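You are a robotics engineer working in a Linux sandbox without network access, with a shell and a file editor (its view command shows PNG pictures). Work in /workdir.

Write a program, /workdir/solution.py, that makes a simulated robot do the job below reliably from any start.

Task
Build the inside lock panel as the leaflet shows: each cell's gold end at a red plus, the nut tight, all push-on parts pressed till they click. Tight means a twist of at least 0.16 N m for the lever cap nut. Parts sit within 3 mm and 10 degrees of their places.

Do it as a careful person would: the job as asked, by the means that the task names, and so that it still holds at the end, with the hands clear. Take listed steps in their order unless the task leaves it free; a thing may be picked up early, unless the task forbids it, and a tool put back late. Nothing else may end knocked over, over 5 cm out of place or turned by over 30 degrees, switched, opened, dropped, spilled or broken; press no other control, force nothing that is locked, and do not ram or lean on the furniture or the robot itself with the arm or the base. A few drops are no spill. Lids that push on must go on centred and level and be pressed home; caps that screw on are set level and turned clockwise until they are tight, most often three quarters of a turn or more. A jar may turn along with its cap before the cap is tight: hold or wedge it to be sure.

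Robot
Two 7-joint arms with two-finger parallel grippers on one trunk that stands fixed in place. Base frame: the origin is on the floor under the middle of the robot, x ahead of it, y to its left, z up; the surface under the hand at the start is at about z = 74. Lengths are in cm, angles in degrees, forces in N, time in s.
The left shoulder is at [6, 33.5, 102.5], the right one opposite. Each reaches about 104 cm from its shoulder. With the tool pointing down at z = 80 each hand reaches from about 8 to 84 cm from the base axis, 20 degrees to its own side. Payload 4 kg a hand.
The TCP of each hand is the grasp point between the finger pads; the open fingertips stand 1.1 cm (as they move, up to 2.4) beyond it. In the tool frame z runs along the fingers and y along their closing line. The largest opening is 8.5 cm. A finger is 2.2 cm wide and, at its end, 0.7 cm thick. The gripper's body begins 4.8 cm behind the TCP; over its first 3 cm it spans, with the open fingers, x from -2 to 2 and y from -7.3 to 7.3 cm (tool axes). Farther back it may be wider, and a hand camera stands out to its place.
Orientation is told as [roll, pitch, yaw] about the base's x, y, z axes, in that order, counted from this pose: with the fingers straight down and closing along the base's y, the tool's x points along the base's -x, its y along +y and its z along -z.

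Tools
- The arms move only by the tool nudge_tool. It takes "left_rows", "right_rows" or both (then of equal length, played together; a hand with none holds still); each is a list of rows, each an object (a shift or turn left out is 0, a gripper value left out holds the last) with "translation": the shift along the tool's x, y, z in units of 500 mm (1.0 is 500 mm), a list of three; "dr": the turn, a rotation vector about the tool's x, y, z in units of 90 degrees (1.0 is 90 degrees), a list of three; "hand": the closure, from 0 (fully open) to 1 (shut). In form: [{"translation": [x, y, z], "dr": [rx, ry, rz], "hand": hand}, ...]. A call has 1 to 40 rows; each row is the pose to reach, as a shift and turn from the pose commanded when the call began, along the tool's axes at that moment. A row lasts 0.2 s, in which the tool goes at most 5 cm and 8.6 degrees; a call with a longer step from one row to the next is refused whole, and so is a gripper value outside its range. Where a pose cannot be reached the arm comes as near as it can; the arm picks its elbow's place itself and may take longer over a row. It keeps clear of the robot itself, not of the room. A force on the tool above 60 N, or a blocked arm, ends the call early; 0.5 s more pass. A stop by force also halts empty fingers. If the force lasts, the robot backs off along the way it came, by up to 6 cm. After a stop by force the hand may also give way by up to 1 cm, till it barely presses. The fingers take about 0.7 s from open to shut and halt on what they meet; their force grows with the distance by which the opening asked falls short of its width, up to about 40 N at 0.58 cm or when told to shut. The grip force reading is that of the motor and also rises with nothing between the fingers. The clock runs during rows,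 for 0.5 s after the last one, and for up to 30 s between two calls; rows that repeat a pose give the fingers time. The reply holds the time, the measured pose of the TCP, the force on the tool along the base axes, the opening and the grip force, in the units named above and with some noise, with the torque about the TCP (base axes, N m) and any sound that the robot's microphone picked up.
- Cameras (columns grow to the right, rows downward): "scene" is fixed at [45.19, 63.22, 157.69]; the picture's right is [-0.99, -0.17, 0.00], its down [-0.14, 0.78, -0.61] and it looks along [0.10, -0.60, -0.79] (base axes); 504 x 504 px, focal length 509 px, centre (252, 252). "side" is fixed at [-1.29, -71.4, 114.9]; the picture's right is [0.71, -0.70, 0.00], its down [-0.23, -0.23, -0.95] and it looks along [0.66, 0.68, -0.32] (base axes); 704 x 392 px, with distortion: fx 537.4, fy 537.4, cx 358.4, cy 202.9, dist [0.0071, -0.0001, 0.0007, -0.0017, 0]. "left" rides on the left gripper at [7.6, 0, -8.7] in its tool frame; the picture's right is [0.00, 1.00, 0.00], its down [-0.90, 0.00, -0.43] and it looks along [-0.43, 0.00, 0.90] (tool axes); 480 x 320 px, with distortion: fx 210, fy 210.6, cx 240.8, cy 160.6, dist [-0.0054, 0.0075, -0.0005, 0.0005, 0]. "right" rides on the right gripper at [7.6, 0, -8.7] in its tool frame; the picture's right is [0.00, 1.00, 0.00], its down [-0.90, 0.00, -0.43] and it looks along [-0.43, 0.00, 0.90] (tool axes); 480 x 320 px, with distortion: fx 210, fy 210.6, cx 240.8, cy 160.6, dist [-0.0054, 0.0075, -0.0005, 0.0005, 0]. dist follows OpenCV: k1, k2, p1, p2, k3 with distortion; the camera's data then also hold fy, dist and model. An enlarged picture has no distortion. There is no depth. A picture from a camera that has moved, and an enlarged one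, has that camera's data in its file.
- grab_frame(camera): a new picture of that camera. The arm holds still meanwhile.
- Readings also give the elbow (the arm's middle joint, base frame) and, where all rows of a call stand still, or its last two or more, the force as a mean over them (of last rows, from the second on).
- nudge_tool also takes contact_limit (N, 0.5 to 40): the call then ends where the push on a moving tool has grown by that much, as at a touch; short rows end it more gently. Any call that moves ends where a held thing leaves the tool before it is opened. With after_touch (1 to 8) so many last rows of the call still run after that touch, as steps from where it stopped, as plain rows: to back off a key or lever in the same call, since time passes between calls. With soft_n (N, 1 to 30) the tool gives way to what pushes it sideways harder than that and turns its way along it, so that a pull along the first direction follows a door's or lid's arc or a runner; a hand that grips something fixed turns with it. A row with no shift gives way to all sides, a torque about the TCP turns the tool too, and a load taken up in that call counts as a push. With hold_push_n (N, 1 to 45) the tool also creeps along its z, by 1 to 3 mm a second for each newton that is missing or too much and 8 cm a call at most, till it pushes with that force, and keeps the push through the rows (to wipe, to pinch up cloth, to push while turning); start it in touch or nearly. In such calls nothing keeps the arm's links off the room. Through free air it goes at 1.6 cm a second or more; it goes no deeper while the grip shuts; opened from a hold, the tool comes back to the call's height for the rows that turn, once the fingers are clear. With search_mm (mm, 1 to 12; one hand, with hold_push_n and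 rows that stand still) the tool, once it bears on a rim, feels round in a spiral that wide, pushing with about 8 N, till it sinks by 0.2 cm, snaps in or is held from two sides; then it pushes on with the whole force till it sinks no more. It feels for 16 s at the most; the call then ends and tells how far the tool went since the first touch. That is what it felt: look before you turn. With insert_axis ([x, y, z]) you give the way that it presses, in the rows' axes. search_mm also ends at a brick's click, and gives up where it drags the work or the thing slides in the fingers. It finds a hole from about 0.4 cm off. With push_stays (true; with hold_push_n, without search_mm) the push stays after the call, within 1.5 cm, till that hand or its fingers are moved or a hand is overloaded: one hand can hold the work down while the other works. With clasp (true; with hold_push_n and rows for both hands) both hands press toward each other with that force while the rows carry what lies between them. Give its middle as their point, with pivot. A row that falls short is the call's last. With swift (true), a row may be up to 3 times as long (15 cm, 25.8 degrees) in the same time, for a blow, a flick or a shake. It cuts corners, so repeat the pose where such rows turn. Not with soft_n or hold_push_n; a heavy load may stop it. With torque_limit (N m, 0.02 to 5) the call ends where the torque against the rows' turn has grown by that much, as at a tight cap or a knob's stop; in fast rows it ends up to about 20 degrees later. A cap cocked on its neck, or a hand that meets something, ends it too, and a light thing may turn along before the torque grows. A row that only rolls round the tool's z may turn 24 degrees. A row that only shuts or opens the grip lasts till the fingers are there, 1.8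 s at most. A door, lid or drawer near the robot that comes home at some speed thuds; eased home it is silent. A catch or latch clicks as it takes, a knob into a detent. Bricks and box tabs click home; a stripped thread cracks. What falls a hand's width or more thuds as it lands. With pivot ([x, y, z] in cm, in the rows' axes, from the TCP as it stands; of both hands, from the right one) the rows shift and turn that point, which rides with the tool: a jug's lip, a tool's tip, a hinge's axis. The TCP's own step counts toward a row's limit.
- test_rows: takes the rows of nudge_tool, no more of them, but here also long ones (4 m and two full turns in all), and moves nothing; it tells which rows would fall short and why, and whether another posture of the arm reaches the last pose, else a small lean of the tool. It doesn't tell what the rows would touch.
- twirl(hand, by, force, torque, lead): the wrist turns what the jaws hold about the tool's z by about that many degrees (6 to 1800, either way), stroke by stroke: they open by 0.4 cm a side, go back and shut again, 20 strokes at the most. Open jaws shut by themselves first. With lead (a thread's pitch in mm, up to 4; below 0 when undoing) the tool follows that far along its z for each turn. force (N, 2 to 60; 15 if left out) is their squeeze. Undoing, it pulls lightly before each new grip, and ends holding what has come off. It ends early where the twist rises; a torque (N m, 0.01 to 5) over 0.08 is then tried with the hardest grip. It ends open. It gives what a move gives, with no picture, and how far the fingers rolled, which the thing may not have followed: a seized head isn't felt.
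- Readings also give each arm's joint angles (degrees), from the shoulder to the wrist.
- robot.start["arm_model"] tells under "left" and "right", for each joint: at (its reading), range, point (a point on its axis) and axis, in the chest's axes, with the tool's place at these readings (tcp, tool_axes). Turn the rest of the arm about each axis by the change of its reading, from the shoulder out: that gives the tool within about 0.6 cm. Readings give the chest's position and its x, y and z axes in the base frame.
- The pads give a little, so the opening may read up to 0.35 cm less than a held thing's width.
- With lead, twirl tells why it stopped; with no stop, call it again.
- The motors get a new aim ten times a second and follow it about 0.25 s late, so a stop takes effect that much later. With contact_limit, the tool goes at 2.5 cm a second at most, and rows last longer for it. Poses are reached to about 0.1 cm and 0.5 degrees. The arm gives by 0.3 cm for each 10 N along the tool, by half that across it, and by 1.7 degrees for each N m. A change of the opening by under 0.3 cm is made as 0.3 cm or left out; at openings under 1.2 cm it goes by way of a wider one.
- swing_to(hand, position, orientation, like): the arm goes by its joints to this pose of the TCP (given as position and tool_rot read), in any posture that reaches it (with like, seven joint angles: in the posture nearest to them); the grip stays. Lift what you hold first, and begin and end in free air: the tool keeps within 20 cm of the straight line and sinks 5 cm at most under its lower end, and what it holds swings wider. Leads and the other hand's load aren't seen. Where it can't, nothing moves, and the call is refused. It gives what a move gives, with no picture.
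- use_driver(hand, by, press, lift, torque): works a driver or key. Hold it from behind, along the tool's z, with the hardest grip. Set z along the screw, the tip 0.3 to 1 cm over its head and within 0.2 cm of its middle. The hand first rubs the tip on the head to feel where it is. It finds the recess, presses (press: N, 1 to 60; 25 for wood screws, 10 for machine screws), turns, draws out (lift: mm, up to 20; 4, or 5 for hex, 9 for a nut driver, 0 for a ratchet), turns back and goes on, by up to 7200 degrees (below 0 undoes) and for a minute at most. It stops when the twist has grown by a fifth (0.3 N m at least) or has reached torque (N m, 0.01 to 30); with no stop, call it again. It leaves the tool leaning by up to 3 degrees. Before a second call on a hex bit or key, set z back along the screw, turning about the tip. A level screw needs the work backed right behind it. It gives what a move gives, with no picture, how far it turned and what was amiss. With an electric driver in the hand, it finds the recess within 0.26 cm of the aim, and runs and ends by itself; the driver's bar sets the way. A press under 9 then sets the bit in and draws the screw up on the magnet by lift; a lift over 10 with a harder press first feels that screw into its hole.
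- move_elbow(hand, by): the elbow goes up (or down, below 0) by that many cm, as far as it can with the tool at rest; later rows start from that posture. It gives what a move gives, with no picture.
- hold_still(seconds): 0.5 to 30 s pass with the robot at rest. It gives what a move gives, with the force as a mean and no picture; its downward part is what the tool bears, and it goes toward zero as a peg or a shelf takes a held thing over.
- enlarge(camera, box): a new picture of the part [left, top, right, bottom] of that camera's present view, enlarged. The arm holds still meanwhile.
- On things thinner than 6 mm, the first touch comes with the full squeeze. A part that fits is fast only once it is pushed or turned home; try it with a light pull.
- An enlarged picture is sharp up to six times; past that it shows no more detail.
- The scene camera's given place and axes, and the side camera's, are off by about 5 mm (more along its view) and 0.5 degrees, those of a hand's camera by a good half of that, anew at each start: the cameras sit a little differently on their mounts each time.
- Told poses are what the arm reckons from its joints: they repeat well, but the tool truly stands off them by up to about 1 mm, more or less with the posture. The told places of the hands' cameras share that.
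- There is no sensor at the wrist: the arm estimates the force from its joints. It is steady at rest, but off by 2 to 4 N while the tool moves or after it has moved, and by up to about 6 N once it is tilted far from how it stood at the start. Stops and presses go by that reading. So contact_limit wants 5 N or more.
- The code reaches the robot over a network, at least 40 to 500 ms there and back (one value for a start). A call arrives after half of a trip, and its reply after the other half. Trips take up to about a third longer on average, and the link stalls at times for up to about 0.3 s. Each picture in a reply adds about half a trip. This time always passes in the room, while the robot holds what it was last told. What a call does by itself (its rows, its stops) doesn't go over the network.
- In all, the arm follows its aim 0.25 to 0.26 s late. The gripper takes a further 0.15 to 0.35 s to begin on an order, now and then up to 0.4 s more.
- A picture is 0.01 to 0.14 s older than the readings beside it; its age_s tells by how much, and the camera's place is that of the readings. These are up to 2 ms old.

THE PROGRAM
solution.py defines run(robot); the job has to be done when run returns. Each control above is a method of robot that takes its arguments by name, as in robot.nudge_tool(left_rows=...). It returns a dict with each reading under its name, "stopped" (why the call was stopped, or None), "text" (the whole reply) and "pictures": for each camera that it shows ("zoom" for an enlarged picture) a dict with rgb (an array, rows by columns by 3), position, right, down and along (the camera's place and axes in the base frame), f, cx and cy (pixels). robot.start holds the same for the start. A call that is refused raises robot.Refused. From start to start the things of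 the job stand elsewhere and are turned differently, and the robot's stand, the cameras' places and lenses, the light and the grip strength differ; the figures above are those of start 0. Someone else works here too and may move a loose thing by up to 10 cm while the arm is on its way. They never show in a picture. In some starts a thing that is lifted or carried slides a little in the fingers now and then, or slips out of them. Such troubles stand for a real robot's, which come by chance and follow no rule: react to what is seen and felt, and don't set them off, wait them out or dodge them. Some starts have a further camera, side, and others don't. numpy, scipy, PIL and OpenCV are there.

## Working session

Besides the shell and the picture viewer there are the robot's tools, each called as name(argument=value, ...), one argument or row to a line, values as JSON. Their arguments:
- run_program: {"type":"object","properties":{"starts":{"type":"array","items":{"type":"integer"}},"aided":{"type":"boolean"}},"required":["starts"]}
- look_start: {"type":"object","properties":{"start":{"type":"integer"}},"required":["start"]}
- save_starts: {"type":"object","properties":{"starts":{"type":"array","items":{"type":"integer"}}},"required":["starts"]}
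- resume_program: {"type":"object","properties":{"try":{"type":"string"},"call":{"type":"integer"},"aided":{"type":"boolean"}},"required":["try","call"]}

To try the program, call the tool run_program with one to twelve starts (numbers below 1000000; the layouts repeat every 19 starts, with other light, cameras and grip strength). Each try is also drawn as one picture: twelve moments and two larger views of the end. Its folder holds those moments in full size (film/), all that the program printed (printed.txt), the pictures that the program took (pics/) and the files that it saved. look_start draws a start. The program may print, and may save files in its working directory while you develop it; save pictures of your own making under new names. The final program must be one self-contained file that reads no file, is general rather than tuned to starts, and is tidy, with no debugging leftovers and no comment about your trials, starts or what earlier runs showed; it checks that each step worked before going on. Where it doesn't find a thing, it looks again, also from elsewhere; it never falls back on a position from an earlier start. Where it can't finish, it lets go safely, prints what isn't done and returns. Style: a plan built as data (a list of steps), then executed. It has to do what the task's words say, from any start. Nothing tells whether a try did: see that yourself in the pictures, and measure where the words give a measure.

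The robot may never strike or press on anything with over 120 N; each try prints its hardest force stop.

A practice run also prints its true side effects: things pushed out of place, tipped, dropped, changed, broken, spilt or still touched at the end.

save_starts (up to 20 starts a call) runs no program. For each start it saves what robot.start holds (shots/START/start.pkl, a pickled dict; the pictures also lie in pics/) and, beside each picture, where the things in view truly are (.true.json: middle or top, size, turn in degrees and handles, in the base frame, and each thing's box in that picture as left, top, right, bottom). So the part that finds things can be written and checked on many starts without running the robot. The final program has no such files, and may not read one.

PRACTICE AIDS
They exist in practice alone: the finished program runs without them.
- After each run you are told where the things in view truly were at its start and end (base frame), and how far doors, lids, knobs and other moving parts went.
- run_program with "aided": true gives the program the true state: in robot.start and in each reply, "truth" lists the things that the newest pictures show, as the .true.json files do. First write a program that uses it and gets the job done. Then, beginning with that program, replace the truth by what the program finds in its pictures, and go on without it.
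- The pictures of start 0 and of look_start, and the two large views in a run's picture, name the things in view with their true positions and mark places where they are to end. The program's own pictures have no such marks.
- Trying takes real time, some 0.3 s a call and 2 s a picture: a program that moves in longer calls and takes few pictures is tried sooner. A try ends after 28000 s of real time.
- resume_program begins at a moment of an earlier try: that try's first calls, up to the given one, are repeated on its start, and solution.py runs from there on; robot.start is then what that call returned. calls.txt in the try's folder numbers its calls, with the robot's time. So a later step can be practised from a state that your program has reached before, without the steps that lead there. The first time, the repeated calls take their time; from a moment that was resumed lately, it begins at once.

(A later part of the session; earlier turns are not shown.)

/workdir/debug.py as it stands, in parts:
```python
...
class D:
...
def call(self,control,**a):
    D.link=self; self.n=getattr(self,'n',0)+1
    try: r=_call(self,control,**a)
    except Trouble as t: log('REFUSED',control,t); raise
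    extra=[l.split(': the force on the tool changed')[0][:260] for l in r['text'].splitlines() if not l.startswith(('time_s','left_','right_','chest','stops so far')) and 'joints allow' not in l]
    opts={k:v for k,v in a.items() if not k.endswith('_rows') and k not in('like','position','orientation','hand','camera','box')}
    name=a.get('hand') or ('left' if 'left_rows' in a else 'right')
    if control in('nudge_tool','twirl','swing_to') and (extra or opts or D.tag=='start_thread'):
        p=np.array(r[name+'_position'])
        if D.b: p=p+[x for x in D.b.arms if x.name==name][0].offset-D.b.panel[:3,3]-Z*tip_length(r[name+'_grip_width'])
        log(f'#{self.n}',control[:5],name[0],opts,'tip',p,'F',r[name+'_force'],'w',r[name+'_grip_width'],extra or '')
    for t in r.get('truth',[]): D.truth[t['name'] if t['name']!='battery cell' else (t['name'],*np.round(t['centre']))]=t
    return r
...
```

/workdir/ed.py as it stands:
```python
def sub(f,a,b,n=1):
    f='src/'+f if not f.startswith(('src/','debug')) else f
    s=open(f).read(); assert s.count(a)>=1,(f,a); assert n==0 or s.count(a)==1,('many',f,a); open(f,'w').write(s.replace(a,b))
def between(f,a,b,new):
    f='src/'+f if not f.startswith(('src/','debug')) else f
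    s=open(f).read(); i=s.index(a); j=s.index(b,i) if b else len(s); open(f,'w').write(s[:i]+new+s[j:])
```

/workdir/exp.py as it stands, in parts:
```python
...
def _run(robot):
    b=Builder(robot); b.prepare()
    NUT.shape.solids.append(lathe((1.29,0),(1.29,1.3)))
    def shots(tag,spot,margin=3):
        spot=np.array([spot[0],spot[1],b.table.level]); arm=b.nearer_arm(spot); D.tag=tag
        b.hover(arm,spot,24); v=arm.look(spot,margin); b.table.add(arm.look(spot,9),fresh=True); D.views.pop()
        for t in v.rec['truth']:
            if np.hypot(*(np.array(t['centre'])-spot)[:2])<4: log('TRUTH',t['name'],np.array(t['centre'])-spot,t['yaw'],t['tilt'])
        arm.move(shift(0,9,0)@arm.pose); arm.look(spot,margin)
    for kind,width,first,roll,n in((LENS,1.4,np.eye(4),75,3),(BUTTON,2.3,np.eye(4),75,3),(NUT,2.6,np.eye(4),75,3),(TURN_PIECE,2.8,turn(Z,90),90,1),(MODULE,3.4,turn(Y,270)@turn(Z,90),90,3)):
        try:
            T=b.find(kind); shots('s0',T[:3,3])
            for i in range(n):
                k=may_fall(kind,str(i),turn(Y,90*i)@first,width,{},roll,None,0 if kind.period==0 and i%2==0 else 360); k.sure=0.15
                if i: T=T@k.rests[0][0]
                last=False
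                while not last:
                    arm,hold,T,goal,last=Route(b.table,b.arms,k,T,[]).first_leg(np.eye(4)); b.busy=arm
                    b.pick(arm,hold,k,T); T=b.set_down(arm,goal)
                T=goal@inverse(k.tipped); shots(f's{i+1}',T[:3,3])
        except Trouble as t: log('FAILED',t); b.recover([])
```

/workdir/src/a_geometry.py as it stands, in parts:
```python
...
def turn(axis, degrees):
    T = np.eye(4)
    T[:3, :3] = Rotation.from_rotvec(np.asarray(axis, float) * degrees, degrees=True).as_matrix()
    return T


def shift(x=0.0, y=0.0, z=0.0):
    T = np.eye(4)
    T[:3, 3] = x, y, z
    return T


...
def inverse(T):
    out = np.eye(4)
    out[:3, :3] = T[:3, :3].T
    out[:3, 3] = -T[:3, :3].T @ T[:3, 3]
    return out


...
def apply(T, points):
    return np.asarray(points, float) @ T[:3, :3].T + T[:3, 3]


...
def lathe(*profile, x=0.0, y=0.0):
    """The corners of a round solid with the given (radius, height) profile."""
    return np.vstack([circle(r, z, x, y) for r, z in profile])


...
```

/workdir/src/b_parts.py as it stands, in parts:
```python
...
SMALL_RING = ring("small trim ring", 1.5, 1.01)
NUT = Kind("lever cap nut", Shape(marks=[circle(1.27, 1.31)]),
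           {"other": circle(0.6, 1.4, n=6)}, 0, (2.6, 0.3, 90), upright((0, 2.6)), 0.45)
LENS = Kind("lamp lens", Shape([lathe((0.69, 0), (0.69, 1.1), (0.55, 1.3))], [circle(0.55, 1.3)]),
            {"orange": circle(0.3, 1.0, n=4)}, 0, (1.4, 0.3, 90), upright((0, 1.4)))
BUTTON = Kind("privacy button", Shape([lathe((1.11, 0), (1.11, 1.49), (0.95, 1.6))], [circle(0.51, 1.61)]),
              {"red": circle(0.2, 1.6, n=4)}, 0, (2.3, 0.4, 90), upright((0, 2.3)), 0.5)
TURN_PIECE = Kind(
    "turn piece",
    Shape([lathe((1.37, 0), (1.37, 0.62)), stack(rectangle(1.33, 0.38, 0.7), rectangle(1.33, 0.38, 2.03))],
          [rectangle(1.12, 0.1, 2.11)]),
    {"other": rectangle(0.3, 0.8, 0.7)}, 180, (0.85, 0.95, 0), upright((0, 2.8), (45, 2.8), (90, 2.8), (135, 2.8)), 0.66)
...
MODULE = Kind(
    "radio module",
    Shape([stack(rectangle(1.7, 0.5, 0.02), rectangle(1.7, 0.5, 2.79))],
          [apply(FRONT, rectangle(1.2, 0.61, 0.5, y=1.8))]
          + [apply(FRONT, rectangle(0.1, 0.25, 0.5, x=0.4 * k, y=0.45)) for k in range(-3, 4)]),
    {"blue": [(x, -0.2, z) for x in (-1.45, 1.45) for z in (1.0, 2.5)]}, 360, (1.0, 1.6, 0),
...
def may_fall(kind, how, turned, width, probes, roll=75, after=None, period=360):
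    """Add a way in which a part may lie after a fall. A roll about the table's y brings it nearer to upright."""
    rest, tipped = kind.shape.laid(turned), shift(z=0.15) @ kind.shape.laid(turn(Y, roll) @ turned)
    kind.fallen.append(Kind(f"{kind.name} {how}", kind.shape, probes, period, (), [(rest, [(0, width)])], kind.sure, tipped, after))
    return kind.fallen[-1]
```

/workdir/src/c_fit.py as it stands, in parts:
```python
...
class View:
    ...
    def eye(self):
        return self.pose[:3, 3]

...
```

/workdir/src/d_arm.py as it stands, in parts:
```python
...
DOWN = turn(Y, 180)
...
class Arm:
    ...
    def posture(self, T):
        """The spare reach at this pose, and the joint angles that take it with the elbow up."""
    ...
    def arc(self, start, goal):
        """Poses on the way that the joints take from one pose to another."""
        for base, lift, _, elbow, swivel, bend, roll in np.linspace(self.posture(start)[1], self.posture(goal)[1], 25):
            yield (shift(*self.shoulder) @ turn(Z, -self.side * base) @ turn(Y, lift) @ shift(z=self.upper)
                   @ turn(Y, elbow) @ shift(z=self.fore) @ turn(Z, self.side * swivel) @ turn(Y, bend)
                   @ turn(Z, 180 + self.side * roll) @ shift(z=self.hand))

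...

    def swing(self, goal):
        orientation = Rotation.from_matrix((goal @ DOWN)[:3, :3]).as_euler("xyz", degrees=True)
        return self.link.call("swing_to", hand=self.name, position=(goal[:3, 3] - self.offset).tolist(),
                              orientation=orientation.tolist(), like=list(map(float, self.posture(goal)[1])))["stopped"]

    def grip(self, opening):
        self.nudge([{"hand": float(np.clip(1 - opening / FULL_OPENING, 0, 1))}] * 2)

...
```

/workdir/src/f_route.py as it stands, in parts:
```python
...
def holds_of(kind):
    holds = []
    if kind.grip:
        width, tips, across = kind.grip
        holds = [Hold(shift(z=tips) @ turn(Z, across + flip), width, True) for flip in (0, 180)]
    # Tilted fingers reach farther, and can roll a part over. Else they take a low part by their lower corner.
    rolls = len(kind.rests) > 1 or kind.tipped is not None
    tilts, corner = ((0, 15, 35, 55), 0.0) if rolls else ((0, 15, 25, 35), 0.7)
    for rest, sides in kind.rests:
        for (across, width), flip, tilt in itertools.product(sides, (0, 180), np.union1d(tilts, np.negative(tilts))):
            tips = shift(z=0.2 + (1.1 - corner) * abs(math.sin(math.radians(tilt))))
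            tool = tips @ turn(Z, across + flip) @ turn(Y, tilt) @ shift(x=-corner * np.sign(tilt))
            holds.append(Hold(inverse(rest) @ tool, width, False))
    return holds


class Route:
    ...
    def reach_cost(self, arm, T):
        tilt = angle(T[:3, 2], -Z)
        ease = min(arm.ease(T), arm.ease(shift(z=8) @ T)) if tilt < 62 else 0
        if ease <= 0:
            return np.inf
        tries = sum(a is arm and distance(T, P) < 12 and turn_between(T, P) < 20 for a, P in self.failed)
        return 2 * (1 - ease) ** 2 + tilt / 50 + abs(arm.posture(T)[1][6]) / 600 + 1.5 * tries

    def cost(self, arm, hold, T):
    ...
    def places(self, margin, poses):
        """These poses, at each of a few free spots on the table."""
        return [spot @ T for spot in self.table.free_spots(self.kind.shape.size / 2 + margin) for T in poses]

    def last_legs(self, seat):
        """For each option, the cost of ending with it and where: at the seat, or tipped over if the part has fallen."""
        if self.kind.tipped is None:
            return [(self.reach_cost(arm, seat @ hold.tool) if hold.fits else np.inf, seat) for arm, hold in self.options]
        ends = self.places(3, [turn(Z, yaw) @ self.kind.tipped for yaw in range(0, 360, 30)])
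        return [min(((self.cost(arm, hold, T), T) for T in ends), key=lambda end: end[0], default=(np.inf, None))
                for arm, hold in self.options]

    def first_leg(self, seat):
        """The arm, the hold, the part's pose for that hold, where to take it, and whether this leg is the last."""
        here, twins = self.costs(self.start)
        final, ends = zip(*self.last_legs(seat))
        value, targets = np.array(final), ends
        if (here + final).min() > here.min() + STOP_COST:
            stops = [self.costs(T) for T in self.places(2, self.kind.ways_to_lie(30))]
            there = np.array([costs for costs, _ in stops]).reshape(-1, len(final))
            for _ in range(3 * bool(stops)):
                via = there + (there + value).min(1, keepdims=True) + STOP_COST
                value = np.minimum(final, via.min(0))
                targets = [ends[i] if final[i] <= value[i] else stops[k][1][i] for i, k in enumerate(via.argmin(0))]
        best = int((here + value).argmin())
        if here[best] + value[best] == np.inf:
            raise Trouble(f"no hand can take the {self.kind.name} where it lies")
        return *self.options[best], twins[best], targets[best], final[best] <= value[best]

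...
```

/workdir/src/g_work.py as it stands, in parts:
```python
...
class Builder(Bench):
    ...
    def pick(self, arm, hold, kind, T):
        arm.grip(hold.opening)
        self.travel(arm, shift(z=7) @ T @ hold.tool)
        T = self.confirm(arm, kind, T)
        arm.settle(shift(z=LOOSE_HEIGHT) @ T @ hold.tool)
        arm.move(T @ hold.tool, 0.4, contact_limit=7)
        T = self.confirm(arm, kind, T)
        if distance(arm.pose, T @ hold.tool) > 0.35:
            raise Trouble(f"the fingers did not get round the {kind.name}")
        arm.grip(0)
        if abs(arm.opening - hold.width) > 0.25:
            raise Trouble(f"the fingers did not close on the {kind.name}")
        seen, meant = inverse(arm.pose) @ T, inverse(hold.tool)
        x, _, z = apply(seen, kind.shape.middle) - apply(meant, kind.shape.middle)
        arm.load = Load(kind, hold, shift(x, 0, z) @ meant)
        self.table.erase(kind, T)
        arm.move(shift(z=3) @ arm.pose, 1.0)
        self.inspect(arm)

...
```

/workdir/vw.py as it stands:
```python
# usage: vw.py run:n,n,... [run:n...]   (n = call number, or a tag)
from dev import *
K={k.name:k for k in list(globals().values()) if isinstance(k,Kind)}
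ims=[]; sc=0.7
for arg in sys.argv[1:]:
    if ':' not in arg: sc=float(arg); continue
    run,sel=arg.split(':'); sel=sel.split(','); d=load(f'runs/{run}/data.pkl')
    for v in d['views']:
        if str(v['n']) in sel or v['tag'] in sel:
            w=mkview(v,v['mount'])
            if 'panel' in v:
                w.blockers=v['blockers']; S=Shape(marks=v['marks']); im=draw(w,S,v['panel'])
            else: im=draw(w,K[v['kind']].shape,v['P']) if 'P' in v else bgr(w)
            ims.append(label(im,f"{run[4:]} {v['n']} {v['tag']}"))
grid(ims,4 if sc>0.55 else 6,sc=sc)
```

```bash
cd /workdir; for s in 0 13; do echo == $s; grep -E "route|TRUTH|FAILED|TROUBLE|picked|confirm|FIND|Error|line " runs/026_start$s/log.txt | cut -c1-170 | grep -v "confirm #"; done
```

```text
== 0
  113.1 FIND lamp lens #58
  125.4 TRUTH lamp lens [0.14 0.04 0.69] 117.0 0
  127.2 route right w 1.4 fits False tilt 35 cost 0.92 to [ -13.99   -7.26    0.82  109.56    0.04 -142.76] last True cpu 0.5
  148.3 picked w 1.36
  149.7 set_down TROUBLE swing_to was refused: it found no way there; nothing moved
  149.7 FAILED swing_to was refused: it found no way there; nothing moved
  178.7 FIND privacy button #89
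  185.1 TRUTH privacy button [ 0.12 -0.07  0.89] 13.0 0
  187.1 route left w 2.3 fits False tilt 35 cost 0.77 to [ 12.64  -4.79   1.22 -76.57  44.16  99.77] last True cpu 0.5
  206.3 picked w 2.28
  237.3 TRUTH privacy button [-0.46  0.12  1.29] -151.0 90
  240.0 route left w 2.3 fits False tilt 35 cost 1.83 to [ -2.    33.82   1.11  90.69  52.41 -90.69] last False cpu 1.1
  260.8 picked w 2.23
  287.1 route left w 2.3 fits False tilt 35 cost 0.77 to [  13.09   11.83    1.94 -148.49   85.64   19.54] last True cpu 0.4
  304.9 picked w 2.23
  329.8 TRUTH privacy button [-0.01  0.29  0.89] -106.0 180
  331.8 route right w 2.3 fits False tilt 35 cost 0.84 to [ -15.4    -7.26    1.61 -142.78   -0.07 -109.57] last True cpu 0.5
  350.2 picked w 2.21
  380.6 TRUTH privacy button [-0.18  0.04  1.29] 90.0 90
  382.8 FIND lever cap nut #204
  416.5 TRUTH lever cap nut [ 0.11 -0.05  0.79] 144.0 0
  418.4 route left w 2.6 fits False tilt 35 cost 0.77 to [ 12.57  -4.66   1.4  -76.57  44.16  99.77] last True cpu 0.6
  430.0 picked w 2.6
  432.2 set_down TROUBLE swing_to was refused: it found no way there; nothing moved
  432.2 FAILED swing_to was refused: it found no way there; nothing moved
  454.8 FIND turn piece #243
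  472.0 TRUTH turn piece [ 0.09 -0.06  1.09] -163.0 0
  473.9 route left w 2.8 fits False tilt 0 cost 0.04 to [ -14.26    6.11   -0.      0.     -0.01 -149.95] last False cpu 1.1
  491.1 picked w 2.81
  506.4 route right w 2.8 fits False tilt 55 cost 1.5 to [-17.39 -13.55   1.52  29.53 110.44 110.43] last True cpu 1.2
  526.4 picked w 2.81
  551.8 TRUTH turn piece [0.47 0.52 0.99] -120.0 122
  553.7 FIND radio module #305
  563.2 TRUTH radio module [ 0.91 -1.15  0.59] 127.0 90
  565.5 route right w 3.4 fits False tilt 35 cost 1.64 to [-13.55   4.9    0.5  -87.75 -23.56  23.55] last False cpu 1.1
  584.5 picked w 3.4
  613.7 route right w 3.4 fits False tilt 35 cost 0.79 to [  16.4   -28.24    0.13    0.     -0.01 -149.95] last True cpu 1.0
  631.9 picked w 3.4
  660.7 TRUTH radio module [0.02 0.04 1.49] 120.0 0
  662.6 route right w 3.4 fits False tilt 35 cost 3.7 to [ -14.26    6.11   -0.02    0.     -0.01 -149.95] last False cpu 0.9
  685.4 picked w 3.4
  702.7 route right w 3.4 fits False tilt 55 cost 1.5 to [ 17.74 -29.06   0.66  52.42 -90.7  -90.69] last True cpu 1.0
  724.1 picked w 3.4
  750.1 TRUTH radio module [-0.01  0.17  0.59] 150.0 90
  752.1 route right w 3.4 fits False tilt 15 cost 3.98 to [-15.47   5.41   0.5   52.34  90.76  90.76] last False cpu 1.1
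  767.0 picked w 3.4
  790.5 route left w 3.4 fits False tilt 35 cost 0.77 to [ 13.36  21.51   2.94 -46.66 173.84  -0.01] last True cpu 1.1
  812.7 picked w 3.4
  843.9 TRUTH radio module [ 0.22 -0.01  1.49] -60.0 180
== 13
  111.9 FIND lamp lens #58
  122.9 TRUTH lamp lens [ 0.11 -0.05  0.64] -152.0 0
  124.6 route right w 1.4 fits False tilt 0 cost 0.1 to [ -13.39  -13.98    0.01   -0.01   -0.09 -160.08] last False cpu 1.7
  140.1 picked w 1.4
  153.0 route left w 1.4 fits False tilt 35 cost 0.87 to [ -12.86   12.27    0.8  -109.57    0.16  142.78] last True cpu 0.6
  172.6 pick TROUBLE the fingers did not close on the lamp lens 0
  172.6 FAILED the fingers did not close on the lamp lens 0
  183.7 FIND privacy button #104
  197.0 TRUTH privacy button [ 0.08 -0.13  0.84] -163.0 0
  199.5 route left w 2.3 fits False tilt 35 cost 0.91 to [ -12.83   12.39    1.21 -109.57    0.16  142.78] last True cpu 0.6
  218.2 picked w 2.27
  219.3 set_down TROUBLE swing_to was refused: it found no way there; nothing moved
  219.3 FAILED swing_to was refused: it found no way there; nothing moved
  245.7 FIND lever cap nut #135
  261.8 TRUTH lever cap nut [ 0.1  -0.14  0.74] 66.0 0
  263.5 route right w 2.6 fits False tilt 35 cost 0.81 to [ -12.87    0.02    1.39 -109.57    0.16  142.78] last True cpu 0.5
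  281.7 picked w 2.56
  310.2 TRUTH lever cap nut [ 1.32 -0.02  0.74] -167.0 0
  311.9 route right w 2.6 fits False tilt 0 cost 2.66 to [-16.05  -4.53   1.29  90.74  52.27 -90.79] last False cpu 1.1
  329.2 pick TROUBLE the fingers did not get round the lever cap nut 1
  329.2 FAILED the fingers did not get round the lever cap nut 1
  345.9 FIND turn piece #189
  359.6 TRUTH turn piece [ 0.11 -0.15  1.04] -149.0 0
  361.4 route right w 2.8 fits False tilt 15 cost 0.33 to [-10.35  17.64  -0.02  -0.05   0.07 119.92] last False cpu 1.2
  372.3 picked w 2.79
  389.3 route left w 2.8 fits False tilt 35 cost 0.77 to [  14.89  -12.06    1.54   29.5  -110.51 -110.38] last True cpu 1.0
  408.5 pick TROUBLE the fingers did not get round the turn piece 0
  408.5 FAILED the fingers did not get round the turn piece 0
  416.4 FIND radio module #231
  426.7 TRUTH radio module [-0.92  1.07  0.54] -49.0 90
  428.3 route right w 3.4 fits False tilt 0 cost 0.14 to [-15.04  -4.65   0.5  -52.47 -90.64  90.74] last False cpu 1.0
  445.6 picked w 3.41
  458.7 route left w 3.4 fits False tilt 35 cost 0.8 to [  14.36  -11.14    0.14   -0.02   -0.09 -150.08] last True cpu 1.0
  480.7 picked w 3.41
  512.9 TRUTH radio module [ 0.15 -0.09  1.44] 120.0 0
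  514.7 route left w 3.4 fits False tilt 35 cost 1.95 to [-13.74   9.14  -0.03  -0.03   0.08 149.92] last False cpu 1.1
  533.7 picked w 3.41
  538.0 set_down TROUBLE the left hand was stopped on its way: stopped (left hand): the held thing left the tool; the commanded pose is now the measured one
  538.0 FAILED the left hand was stopped on its way: stopped (left hand): the held thing left the tool; the commanded pose is now the measured one
```

```bash
cd /workdir && ./py vw.py 026_start0:s0,s1,s2,s3 0.5
```

```text
(no output)
```

View /workdir/view/m.png

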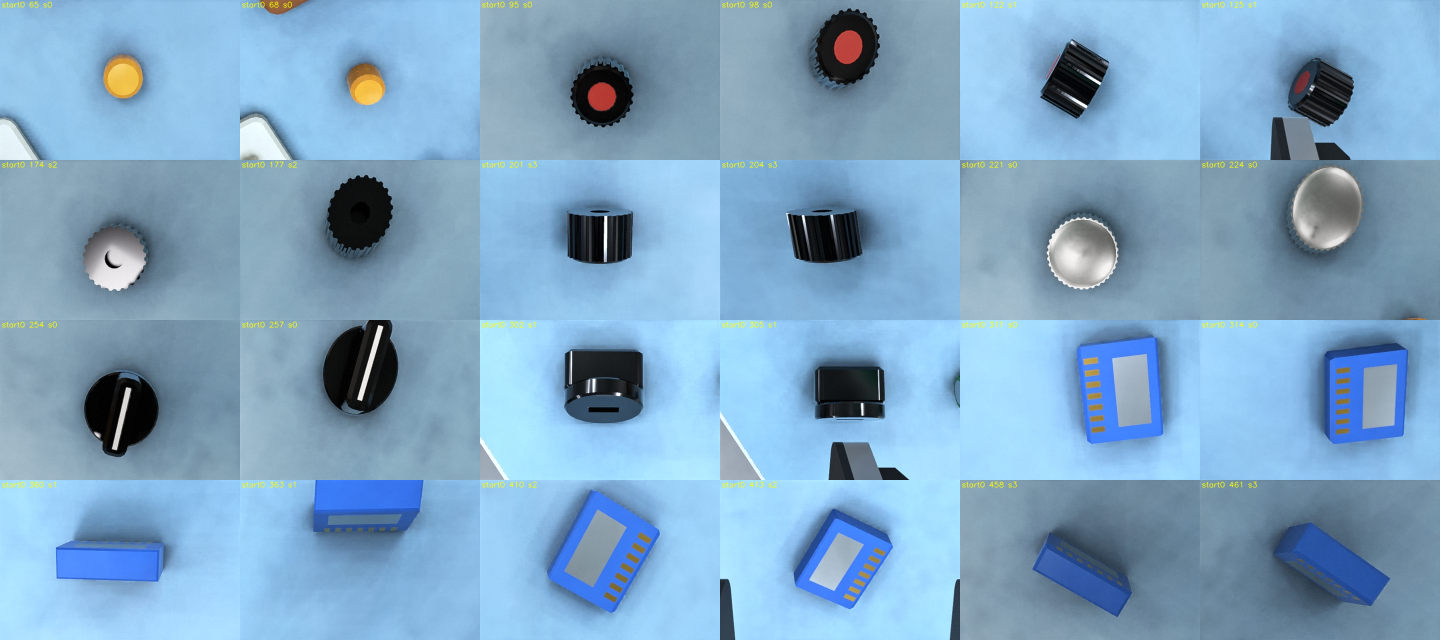

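```bash
cd /workdir && awk '$1>153 && $1<173' runs/026_start13/log.txt | cut -c1-200; echo; awk '$1>389 && $1<409' runs/026_start13/log.txt | cut -c1-200; echo; awk '$1>275 && $1<311' runs/026_start13/log.txt | cut -c1-200; grep -h -B1 REFUSED runs/026_*/log.txt | cut -c1-150; grep -n -i "refus" runs/026_start0/calls.txt runs/026_start13/calls.txt | cut -c1-300; sed -n 78,82p runs/026_start0/calls.txt | cut -c1-330
```

```text
  165.4     confirm #93 [-0.06  0.06  0.  ] 1.0
  170.9   #97 nudge l {'contact_limit': 7} tip [-13.17 -12.55   0.46] F [0.5, 1.1, -0.1] w 2.52 
  170.9     confirm #98 [-0.03 -0.01  0.  ] 0.97
  172.6 pick TROUBLE the fingers did not close on the lamp lens 0
  172.6 FAILED the fingers did not close on the lamp lens 0
  172.6 RECOVER #99

  389.3 route left w 2.8 fits False tilt 35 cost 0.77 to [  14.89  -12.06    1.54   29.5  -110.51 -110.38] last True cpu 1.0
  389.3 PICK #218
  402.9     confirm #222 [0.05 0.09 0.  ] 0.8
  408.5   #226 nudge l {'contact_limit': 7} tip [-11.48  17.07   0.44] F [-1.0, 1.9, 0.5] w 3.93 
  408.5     confirm #227 [-0.38 -0.13  0.  ] 0.63
  408.5 pick TROUBLE the fingers did not get round the turn piece 0
  408.5 FAILED the fingers did not get round the turn piece 0
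  408.5 RECOVER #227

  278.6   #157 nudge r {'contact_limit': 7} tip [13.    7.39  0.46] F [-1.7, -0.3, 2.0] w 3.76 
  278.6     confirm #158 [0.06 0.03 0.  ] 0.66
  281.7     inspect #161 [ 0.01  0.01  0.05  0.   -0.46 -0.  ] free [-0.03  0.11 -0.37] ag 0.74 y 0.01
  281.7 picked w 2.56
  281.7 SET_DOWN #161
  295.2   #164 nudge r {'contact_limit': 12} tip [-15.15  -0.02   4.08] F [-0.6, -0.7, 2.2] w 2.56 
  295.2     inspect #165 [ 0.19 -0.01  0.03  0.   -0.16 -0.  ] free [0.15 0.08 0.35] ag 0.78 y 0.0
  300.4   #169 nudge r {'contact_limit': 6} tip [-15.04   0.05   1.2 ] F [-0.7, 0.5, 0.7] w 2.56 
  310.2 TRUTH lever cap nut [ 1.32 -0.02  0.74] -167.0 0
  148.3 SET_DOWN #79
  149.7   REFUSED swing_to swing_to was refused: it found no way there; nothing moved
--
  430.0 SET_DOWN #233
  432.2   REFUSED swing_to swing_to was refused: it found no way there; nothing moved
--
  218.2 SET_DOWN #125
  219.3   REFUSED swing_to swing_to was refused: it found no way there; nothing moved
78 148.3 s nudge_tool
79 148.4 s enlarge
80 149.7 s nudge_tool
81 152.3 s swing_to
82 154.5 s nudge_tool
```

```bash
cd /workdir && ./py vw.py 026_start13:93,98,222,227,165,172,175 0.7; sed -n 96,101p runs/026_start13/calls.txt
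```

```text
96 168.8 s nudge_tool
97 170.9 s nudge_tool
98 171.0 s enlarge
99 172.6 s nudge_tool
100 174.2 s nudge_tool
101 175.9 s nudge_toolTraceback (most recent call last):
  File "/workdir/vw.py", line 13, in <module>
    else: im=draw(w,K[v['kind']].shape,v['P']) if 'P' in v else bgr(w)
                    ~^^^^^^^^^^^
KeyError: 'lamp lens 0'
```

View /workdir/view/m.png

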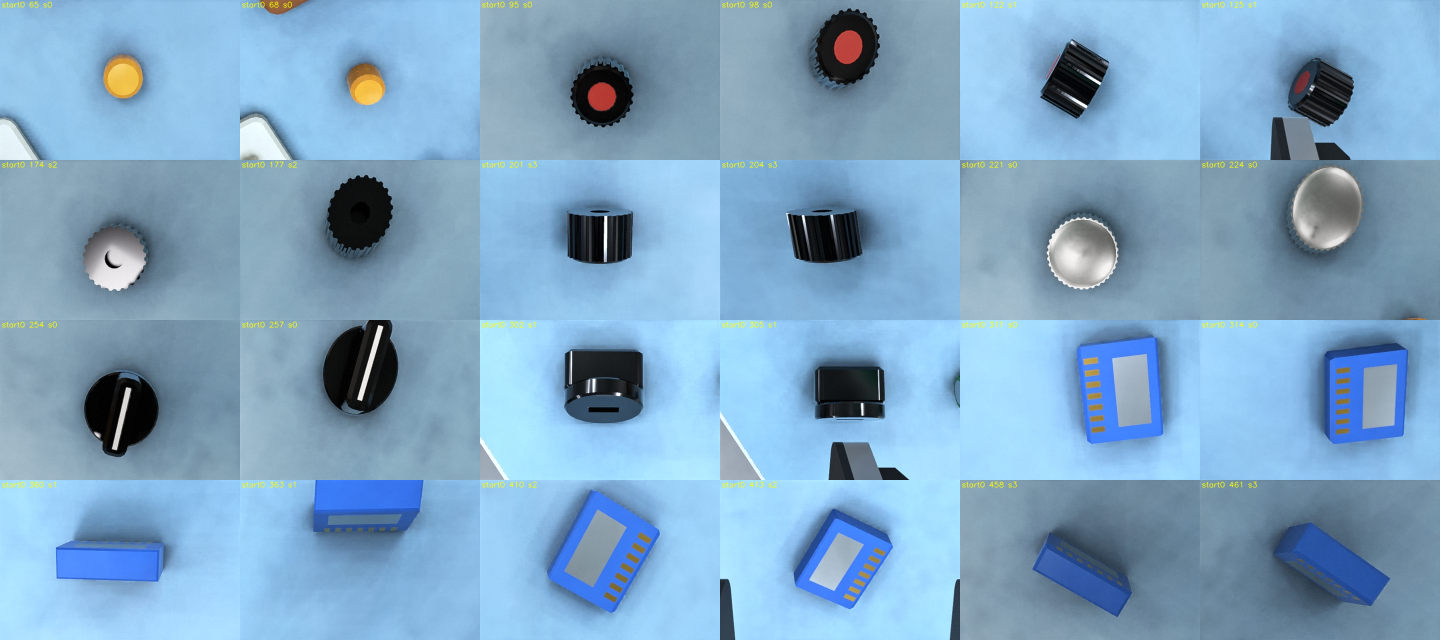

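```bash
cd /workdir && python3 - <<'E'
s=open('vw.py').read()
s=s.replace("K[v['kind']].shape","[k for n,k in K.items() if v['kind'].startswith(n) and (n!='cell' or 'cover' not in v['kind'])][0].shape")
open('vw.py','w').write(s)
E
./py vw.py 026_start13:93,98,222,227,165,172,175 0.6
```

```text
(no output)
```

View /workdir/view/m.png

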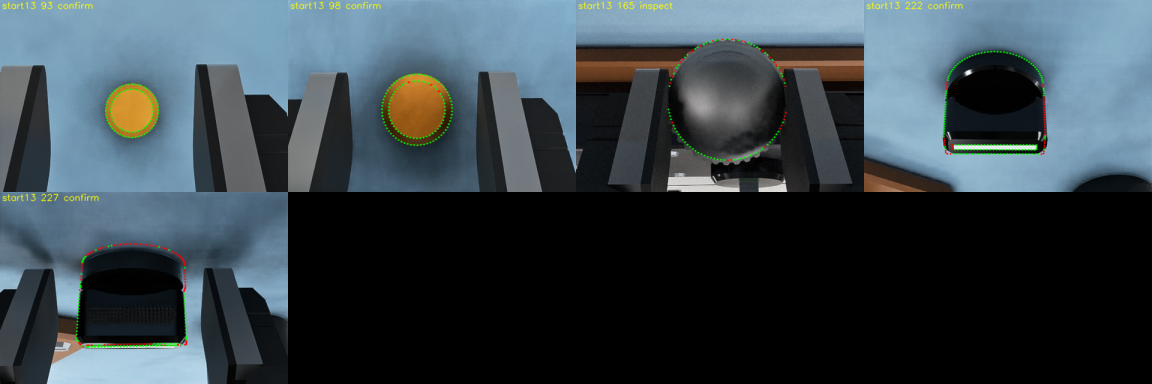

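```bash
cd /workdir && python3 - <<'E'
from ed import *
between('d_arm.py','    def swing(self, goal):','    def grip(self','''    def swing(self, goal, splits=2):
        """Go to the goal by the joints, in halves where the robot finds the whole way too curved."""
        orientation = Rotation.from_matrix((goal @ DOWN)[:3, :3]).as_euler("xyz", degrees=True)
        try:
            return self.link.call("swing_to", hand=self.name, position=(goal[:3, 3] - self.offset).tolist(),
                                  orientation=orientation.tolist(), like=list(map(float, self.posture(goal)[1])))["stopped"]
        except Trouble:
            if not splits:
                raise
        way = list(self.arc(self.pose, goal))
        return self.swing(way[len(way) // 2], splits - 1) or self.swing(goal, splits - 1)

''')
between('f_route.py','    # Tilted fingers reach farther','    for rest, sides','''    # Tilted fingers reach farther, and can roll a part over. They take a low part with their lower corner.
    tilts, corner = (0, 15, 25, 35), 0.7
    if len(kind.rests) > 1 or kind.tipped is not None:
        tilts, corner = (0, 15, 35, 55), 0.0 if kind.shape is MODULE.shape else 0.4
''')
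between('f_route.py','    def last_legs(self, seat):','    def first_leg','''    def last_leg(self, arm, hold, seat, ends):
        """The cost of ending with this hold, and where: at the seat, or for a fallen part tipped over at one of the ends."""
        if self.kind.tipped is None:
            return self.reach_cost(arm, seat @ hold.tool) if hold.fits else np.inf, seat
        drop = max(0.0, 0.1 - apply(self.kind.tipped @ hold.tool, hold.points)[:, 2].min())
        ends = [shift(z=drop) @ T for T in ends if drop < 0.6]
        return min(((self.cost(arm, hold, T) + 2 * drop, T) for T in ends), key=lambda end: end[0], default=(np.inf, None))

''')
sub('f_route.py','''        final, ends = zip(*self.last_legs(seat))
''','''        ends = [] if self.kind.tipped is None else self.places(3, [turn(Z, yaw) @ self.kind.tipped for yaw in range(0, 360, 30)])
        final, ends = zip(*(self.last_leg(arm, hold, seat, ends) for arm, hold in self.options))
''')
sub('b_parts.py','shift(z=0.15) @ kind.shape.laid','kind.shape.laid')
sub('g_work.py','''T @ hold.tool) > 0.35:''','''T @ hold.tool) > (0.35 if hold.fits else 0.6):''')
sub('debug.py',"    if control in('nudge_tool','twirl','swing_to') and (extra or opts or D.tag=='start_thread'):","    if control in('nudge_tool','twirl','swing_to') and (extra or opts or D.tag in('start_thread','holds_fast') or (D.tag=='pick' and 'hand' in a[name+'_rows'][0] if control=='nudge_tool' else 0)):")
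s=open('exp.py').read()
s=s.replace("((LENS,1.4,np.eye(4),75,3),(BUTTON,2.3,np.eye(4),75,3),(NUT,2.6,np.eye(4),75,3),(TURN_PIECE,2.8,turn(Z,90),90,1),(MODULE,3.4,turn(Y,270)@turn(Z,90),90,3))","((LENS,1.4,np.eye(4),75,3),(NUT,2.6,np.eye(4),90,3),(TURN_PIECE,2.8,np.eye(4),90,1),(SMALL_RING,3.0,np.eye(4),90,2))")
s=s.replace("    NUT.shape.solids.append(lathe((1.29,0),(1.29,1.3)))","    NUT.shape.solids.append(lathe((1.29,0),(1.29,1.3))); SMALL_RING.shape.solids.append(lathe((1.5,0),(1.5,0.8)))")
s=s.replace("T=goal@inverse(k.tipped);","T=goal@inverse(k.tipped); T[2,3]=b.table.level;")
open('exp.py','w').write(s)
E
cat debug.py exp.py > tmp_dbg.py; sh mk.sh tmp_dbg.py;  ./py -c "import solution" 2>&1 | tail -3
```

```text
(no output)
```

run_program(
  starts=[0,14],
  aided=true,
)

```text
start 0: the program ran to its end; ended at 753 s after 429 calls; force stops 0; side effects: none; picture: runs/027_start0/film.png
truly, at the start (base frame, cm): large trim ring middle [56.0, -0.9, 74.4], turned 81.0 degrees; medium trim ring middle [49.5, 18.9, 74.4], turned 29.0 degrees; small trim ring middle [74.5, 3.6, 74.4], turned -90.0 degrees; paddle lever middle [72.3, 30.4, 75.2], turned 141.0 degrees; battery cell middle [53.7, -15.4, 74.7], turned -114.0 degrees; battery cell middle [45.1, -24.8, 74.7], turned 12.0 degrees; battery cell middle [45.8, -33.1, 74.7], turned -165.0 degrees; battery cell middle [61.5, -31.8, 74.7], turned 9.0 degrees; lever cap nut middle [52.3, 11.9, 74.7], turned 144.0 degrees; turn piece middle [58.3, 24.2, 75.0], turned -163.0 degrees; privacy button middle [61.2, 37.1, 74.8], turned 13.0 degrees; lamp lens middle [60.5, -23.4, 74.6], turned 117.0 degrees; radio module middle [77.2, -15.5, 74.5], turned 127.0 degrees; cell bay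 cover middle [68.0, -33.7, 74.6], turned 93.0 degrees; cell rest middle [52.5, -32.0, 74.5], turned -90.0 degrees; inside panel shell middle [64.0, 0.0, 78.1], turned -90.0 degrees
truly, at the end (base frame, cm): large trim ring middle [56.0, -0.9, 74.4], turned 81.0 degrees; medium trim ring middle [49.5, 18.9, 74.4], turned 29.0 degrees; small trim ring middle [74.5, 3.6, 74.4], turned -90.0 degrees; paddle lever middle [72.3, 30.4, 75.2], turned 141.0 degrees; battery cell middle [53.7, -15.4, 74.7], turned -114.0 degrees; battery cell middle [45.1, -24.8, 74.7], turned 12.0 degrees; battery cell middle [45.8, -33.1, 74.7], turned -165.0 degrees; battery cell middle [61.5, -31.8, 74.7], turned 9.0 degrees; lever cap nut middle [77.5, 21.2, 75.3], turned 31.0 degrees; turn piece middle [49.3, -7.3, 75.4], turned 121.0 degrees; privacy button middle [61.2, 37.1, 74.8], turned 13.0 degrees; lamp lens middle [77.0, 12.4, 74.7], turned -152.0 degrees; radio module middle [77.2, -15.5, 74.5], turned 127.0 degrees; cell bay cover middle [68.0, -33.7, 74.6], turned 93.0 degrees; cell rest middle [52.5, -32.0, 74.5], turned -90.0 degrees

start 14: the program ran to its end; ended at 679 s after 395 calls; force stops 0; side effects: none; picture: runs/027_start14/film.png
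truly, at the start (base frame, cm): large trim ring middle [41.1, -6.3, 74.4], turned 119.0 degrees; medium trim ring middle [47.5, 31.5, 74.4], turned -116.0 degrees; small trim ring middle [54.1, 15.3, 74.4], turned 75.0 degrees; paddle lever middle [63.2, 9.2, 75.2], turned -166.0 degrees; battery cell middle [41.5, -19.6, 74.7], turned 30.0 degrees; battery cell middle [37.7, -32.9, 75.3], turned -81.0 degrees; battery cell middle [39.9, -42.1, 75.3], turned -90.0 degrees; battery cell middle [50.9, -55.1, 74.7], turned -129.0 degrees; lever cap nut middle [53.7, 21.2, 74.7], turned 81.0 degrees; turn piece middle [41.1, 6.2, 75.0], turned -112.0 degrees; privacy button middle [66.8, -12.8, 74.8], turned -97.0 degrees; lamp lens middle [64.4, -4.8, 74.6], turned 86.0 degrees; radio module middle [66.5, -21.1, 74.5], turned 78.0 degrees; cell bay cover middle [52.4, -43.5, 74.6], turned 167.0 degrees; inside panel shell middle [54.0, -10.0, 78.1], turned -90.0 degrees; cell rest middle [39.9, -39.8, 74.5], turned -90.0 degrees
truly, at the end (base frame, cm): large trim ring middle [41.1, -6.3, 74.4], turned 119.0 degrees; medium trim ring middle [47.5, 31.5, 74.4], turned -116.0 degrees; small trim ring middle [54.1, 15.3, 74.4], turned 75.0 degrees; paddle lever middle [63.2, 9.2, 75.2], turned -166.0 degrees; battery cell middle [41.5, -19.6, 74.7], turned 30.0 degrees; battery cell middle [37.7, -32.9, 75.3], turned -81.0 degrees; battery cell middle [39.9, -42.1, 75.3], turned -90.0 degrees; battery cell middle [50.9, -55.1, 74.7], turned -129.0 degrees; lever cap nut middle [68.9, -41.4, 75.3], turned -180.0 degrees; turn piece middle [41.4, 6.4, 75.0], turned -112.0 degrees; privacy button middle [66.8, -12.8, 74.8], turned -97.0 degrees; lamp lens middle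 [37.8, -24.9, 74.7], turned -90.0 degrees; radio module middle [66.5, -21.1, 74.5], turned 78.0 degrees; cell bay cover middle [52.4, -43.5, 74.6], turned 167.0 degrees; cell rest middle [39.9, -39.8, 74.5], turned -90.0 degrees; inside panel shell middle [54.0, -10.0, 78.1], turned -90.0 degrees
```

```bash
cd /workdir; for s in 0 14; do echo == $s; grep -E "route|TRUTH|FAILED|REFUSED|picked|Error|line " runs/027_start$s/log.txt | cut -c1-130 | sed -E 's/ to \[.*\]//; s/ fits False//; s/ cpu.*//'; done; ./py vw.py 027_start0:s0,s1,s2,s3 027_start14:s2,s3 0.5
```

```text
== 0
  123.0 TRUTH lamp lens [0.15 0.03 0.65] 117.0 0
  124.9 route right w 1.4 tilt 35 cost 0.92 last True
  147.2 picked w 1.36
  148.7   REFUSED swing_to swing_to was refused: it found no way there; nothing moved
  180.2 TRUTH lamp lens [-0.07  0.13  0.75] 91.0 90
  182.3 route right w 1.4 tilt 0 cost 0.05 last False
  203.3 picked w 1.36
  219.3 route left w 1.4 tilt 55 cost 1.44 last True
  238.9 picked w 1.36
  261.6 TRUTH lamp lens [0.18 0.06 0.75] -16.0 180
  263.5 route left w 1.4 tilt 35 cost 0.7 last True
  278.6 picked w 1.36
  305.0 TRUTH lamp lens [0.1  0.26 0.75] -152.0 90
  317.5 TRUTH lever cap nut [ 0.1  -0.01  0.75] 144.0 0
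  319.4 route left w 2.6 tilt 35 cost 0.76 last True
  336.3 picked w 2.6
  367.6 TRUTH lever cap nut [0.45 0.01 1.35] -150.0 90
  369.5 route left w 2.6 tilt 15 cost 0.54 last False
  388.9 picked w 2.53
  407.5 route left w 2.6 tilt 55 cost 1.54 last True
  425.7 picked w 2.6
  451.1 TRUTH lever cap nut [ 0.25 -0.04  0.75] 37.0 180
  453.0 route left w 2.6 tilt 35 cost 0.7 last True
  468.0 picked w 2.53
  496.0 TRUTH lever cap nut [0.23 0.06 1.35] 31.0 90
  505.9 TRUTH turn piece [ 0.1  -0.05  1.05] -163.0 0
  507.8 route left w 2.8 tilt 35 cost 0.78 last True
  524.4 picked w 2.65
  564.1 TRUTH turn piece [0.15 0.06 1.45] 121.0 90
  744.1 FAILED the small trim ring was not found
== 14
  125.2 TRUTH lamp lens [-0.09 -0.11  0.61] 86.0 0
  127.1 route right w 1.4 tilt 35 cost 1.04 last True
  146.7 picked w 1.4
  186.7 TRUTH lamp lens [ 0.05 -0.41  0.71] -177.0 93
  188.5 route left w 1.4 tilt 35 cost 1.03 last True
  205.6 picked w 1.4
  233.1 TRUTH lamp lens [-0.05  0.04  0.71] -26.0 180
  235.6 route right w 1.4 tilt 55 cost 1.5 last True
  253.8 picked w 1.4
  279.4 TRUTH lamp lens [ 0.12 -0.26  0.71] -90.0 90
  304.5 TRUTH lever cap nut [-0.07 -0.13  0.71] 81.0 0
  307.0 route right w 2.6 tilt 55 cost 1.36 last True
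  327.1 picked w 2.52
  353.8 TRUTH lever cap nut [-0.25 -0.08  1.31] 30.0 90
  355.5 route right w 2.6 tilt 35 cost 2.82 last False
  370.3 picked w 2.55
  387.3 route right w 2.6 tilt 55 cost 1.33 last True
  407.9 picked w 2.55
  433.7 TRUTH lever cap nut [-0.15 -0.08  0.71] -45.0 180
  435.5 route right w 2.6 tilt 35 cost 0.75 last True
  449.9 picked w 2.52
  479.4 TRUTH lever cap nut [ 0.35 -0.26  1.31] -180.0 90
  501.0 TRUTH turn piece [-0.03 -0.16  1.01] -112.0 0
  502.8 route right w 2.8 tilt 35 cost 1.06 last True
  520.7 FAILED the fingers did not close on the turn piece 0
  674.6 FAILED the small trim ring was not found
```

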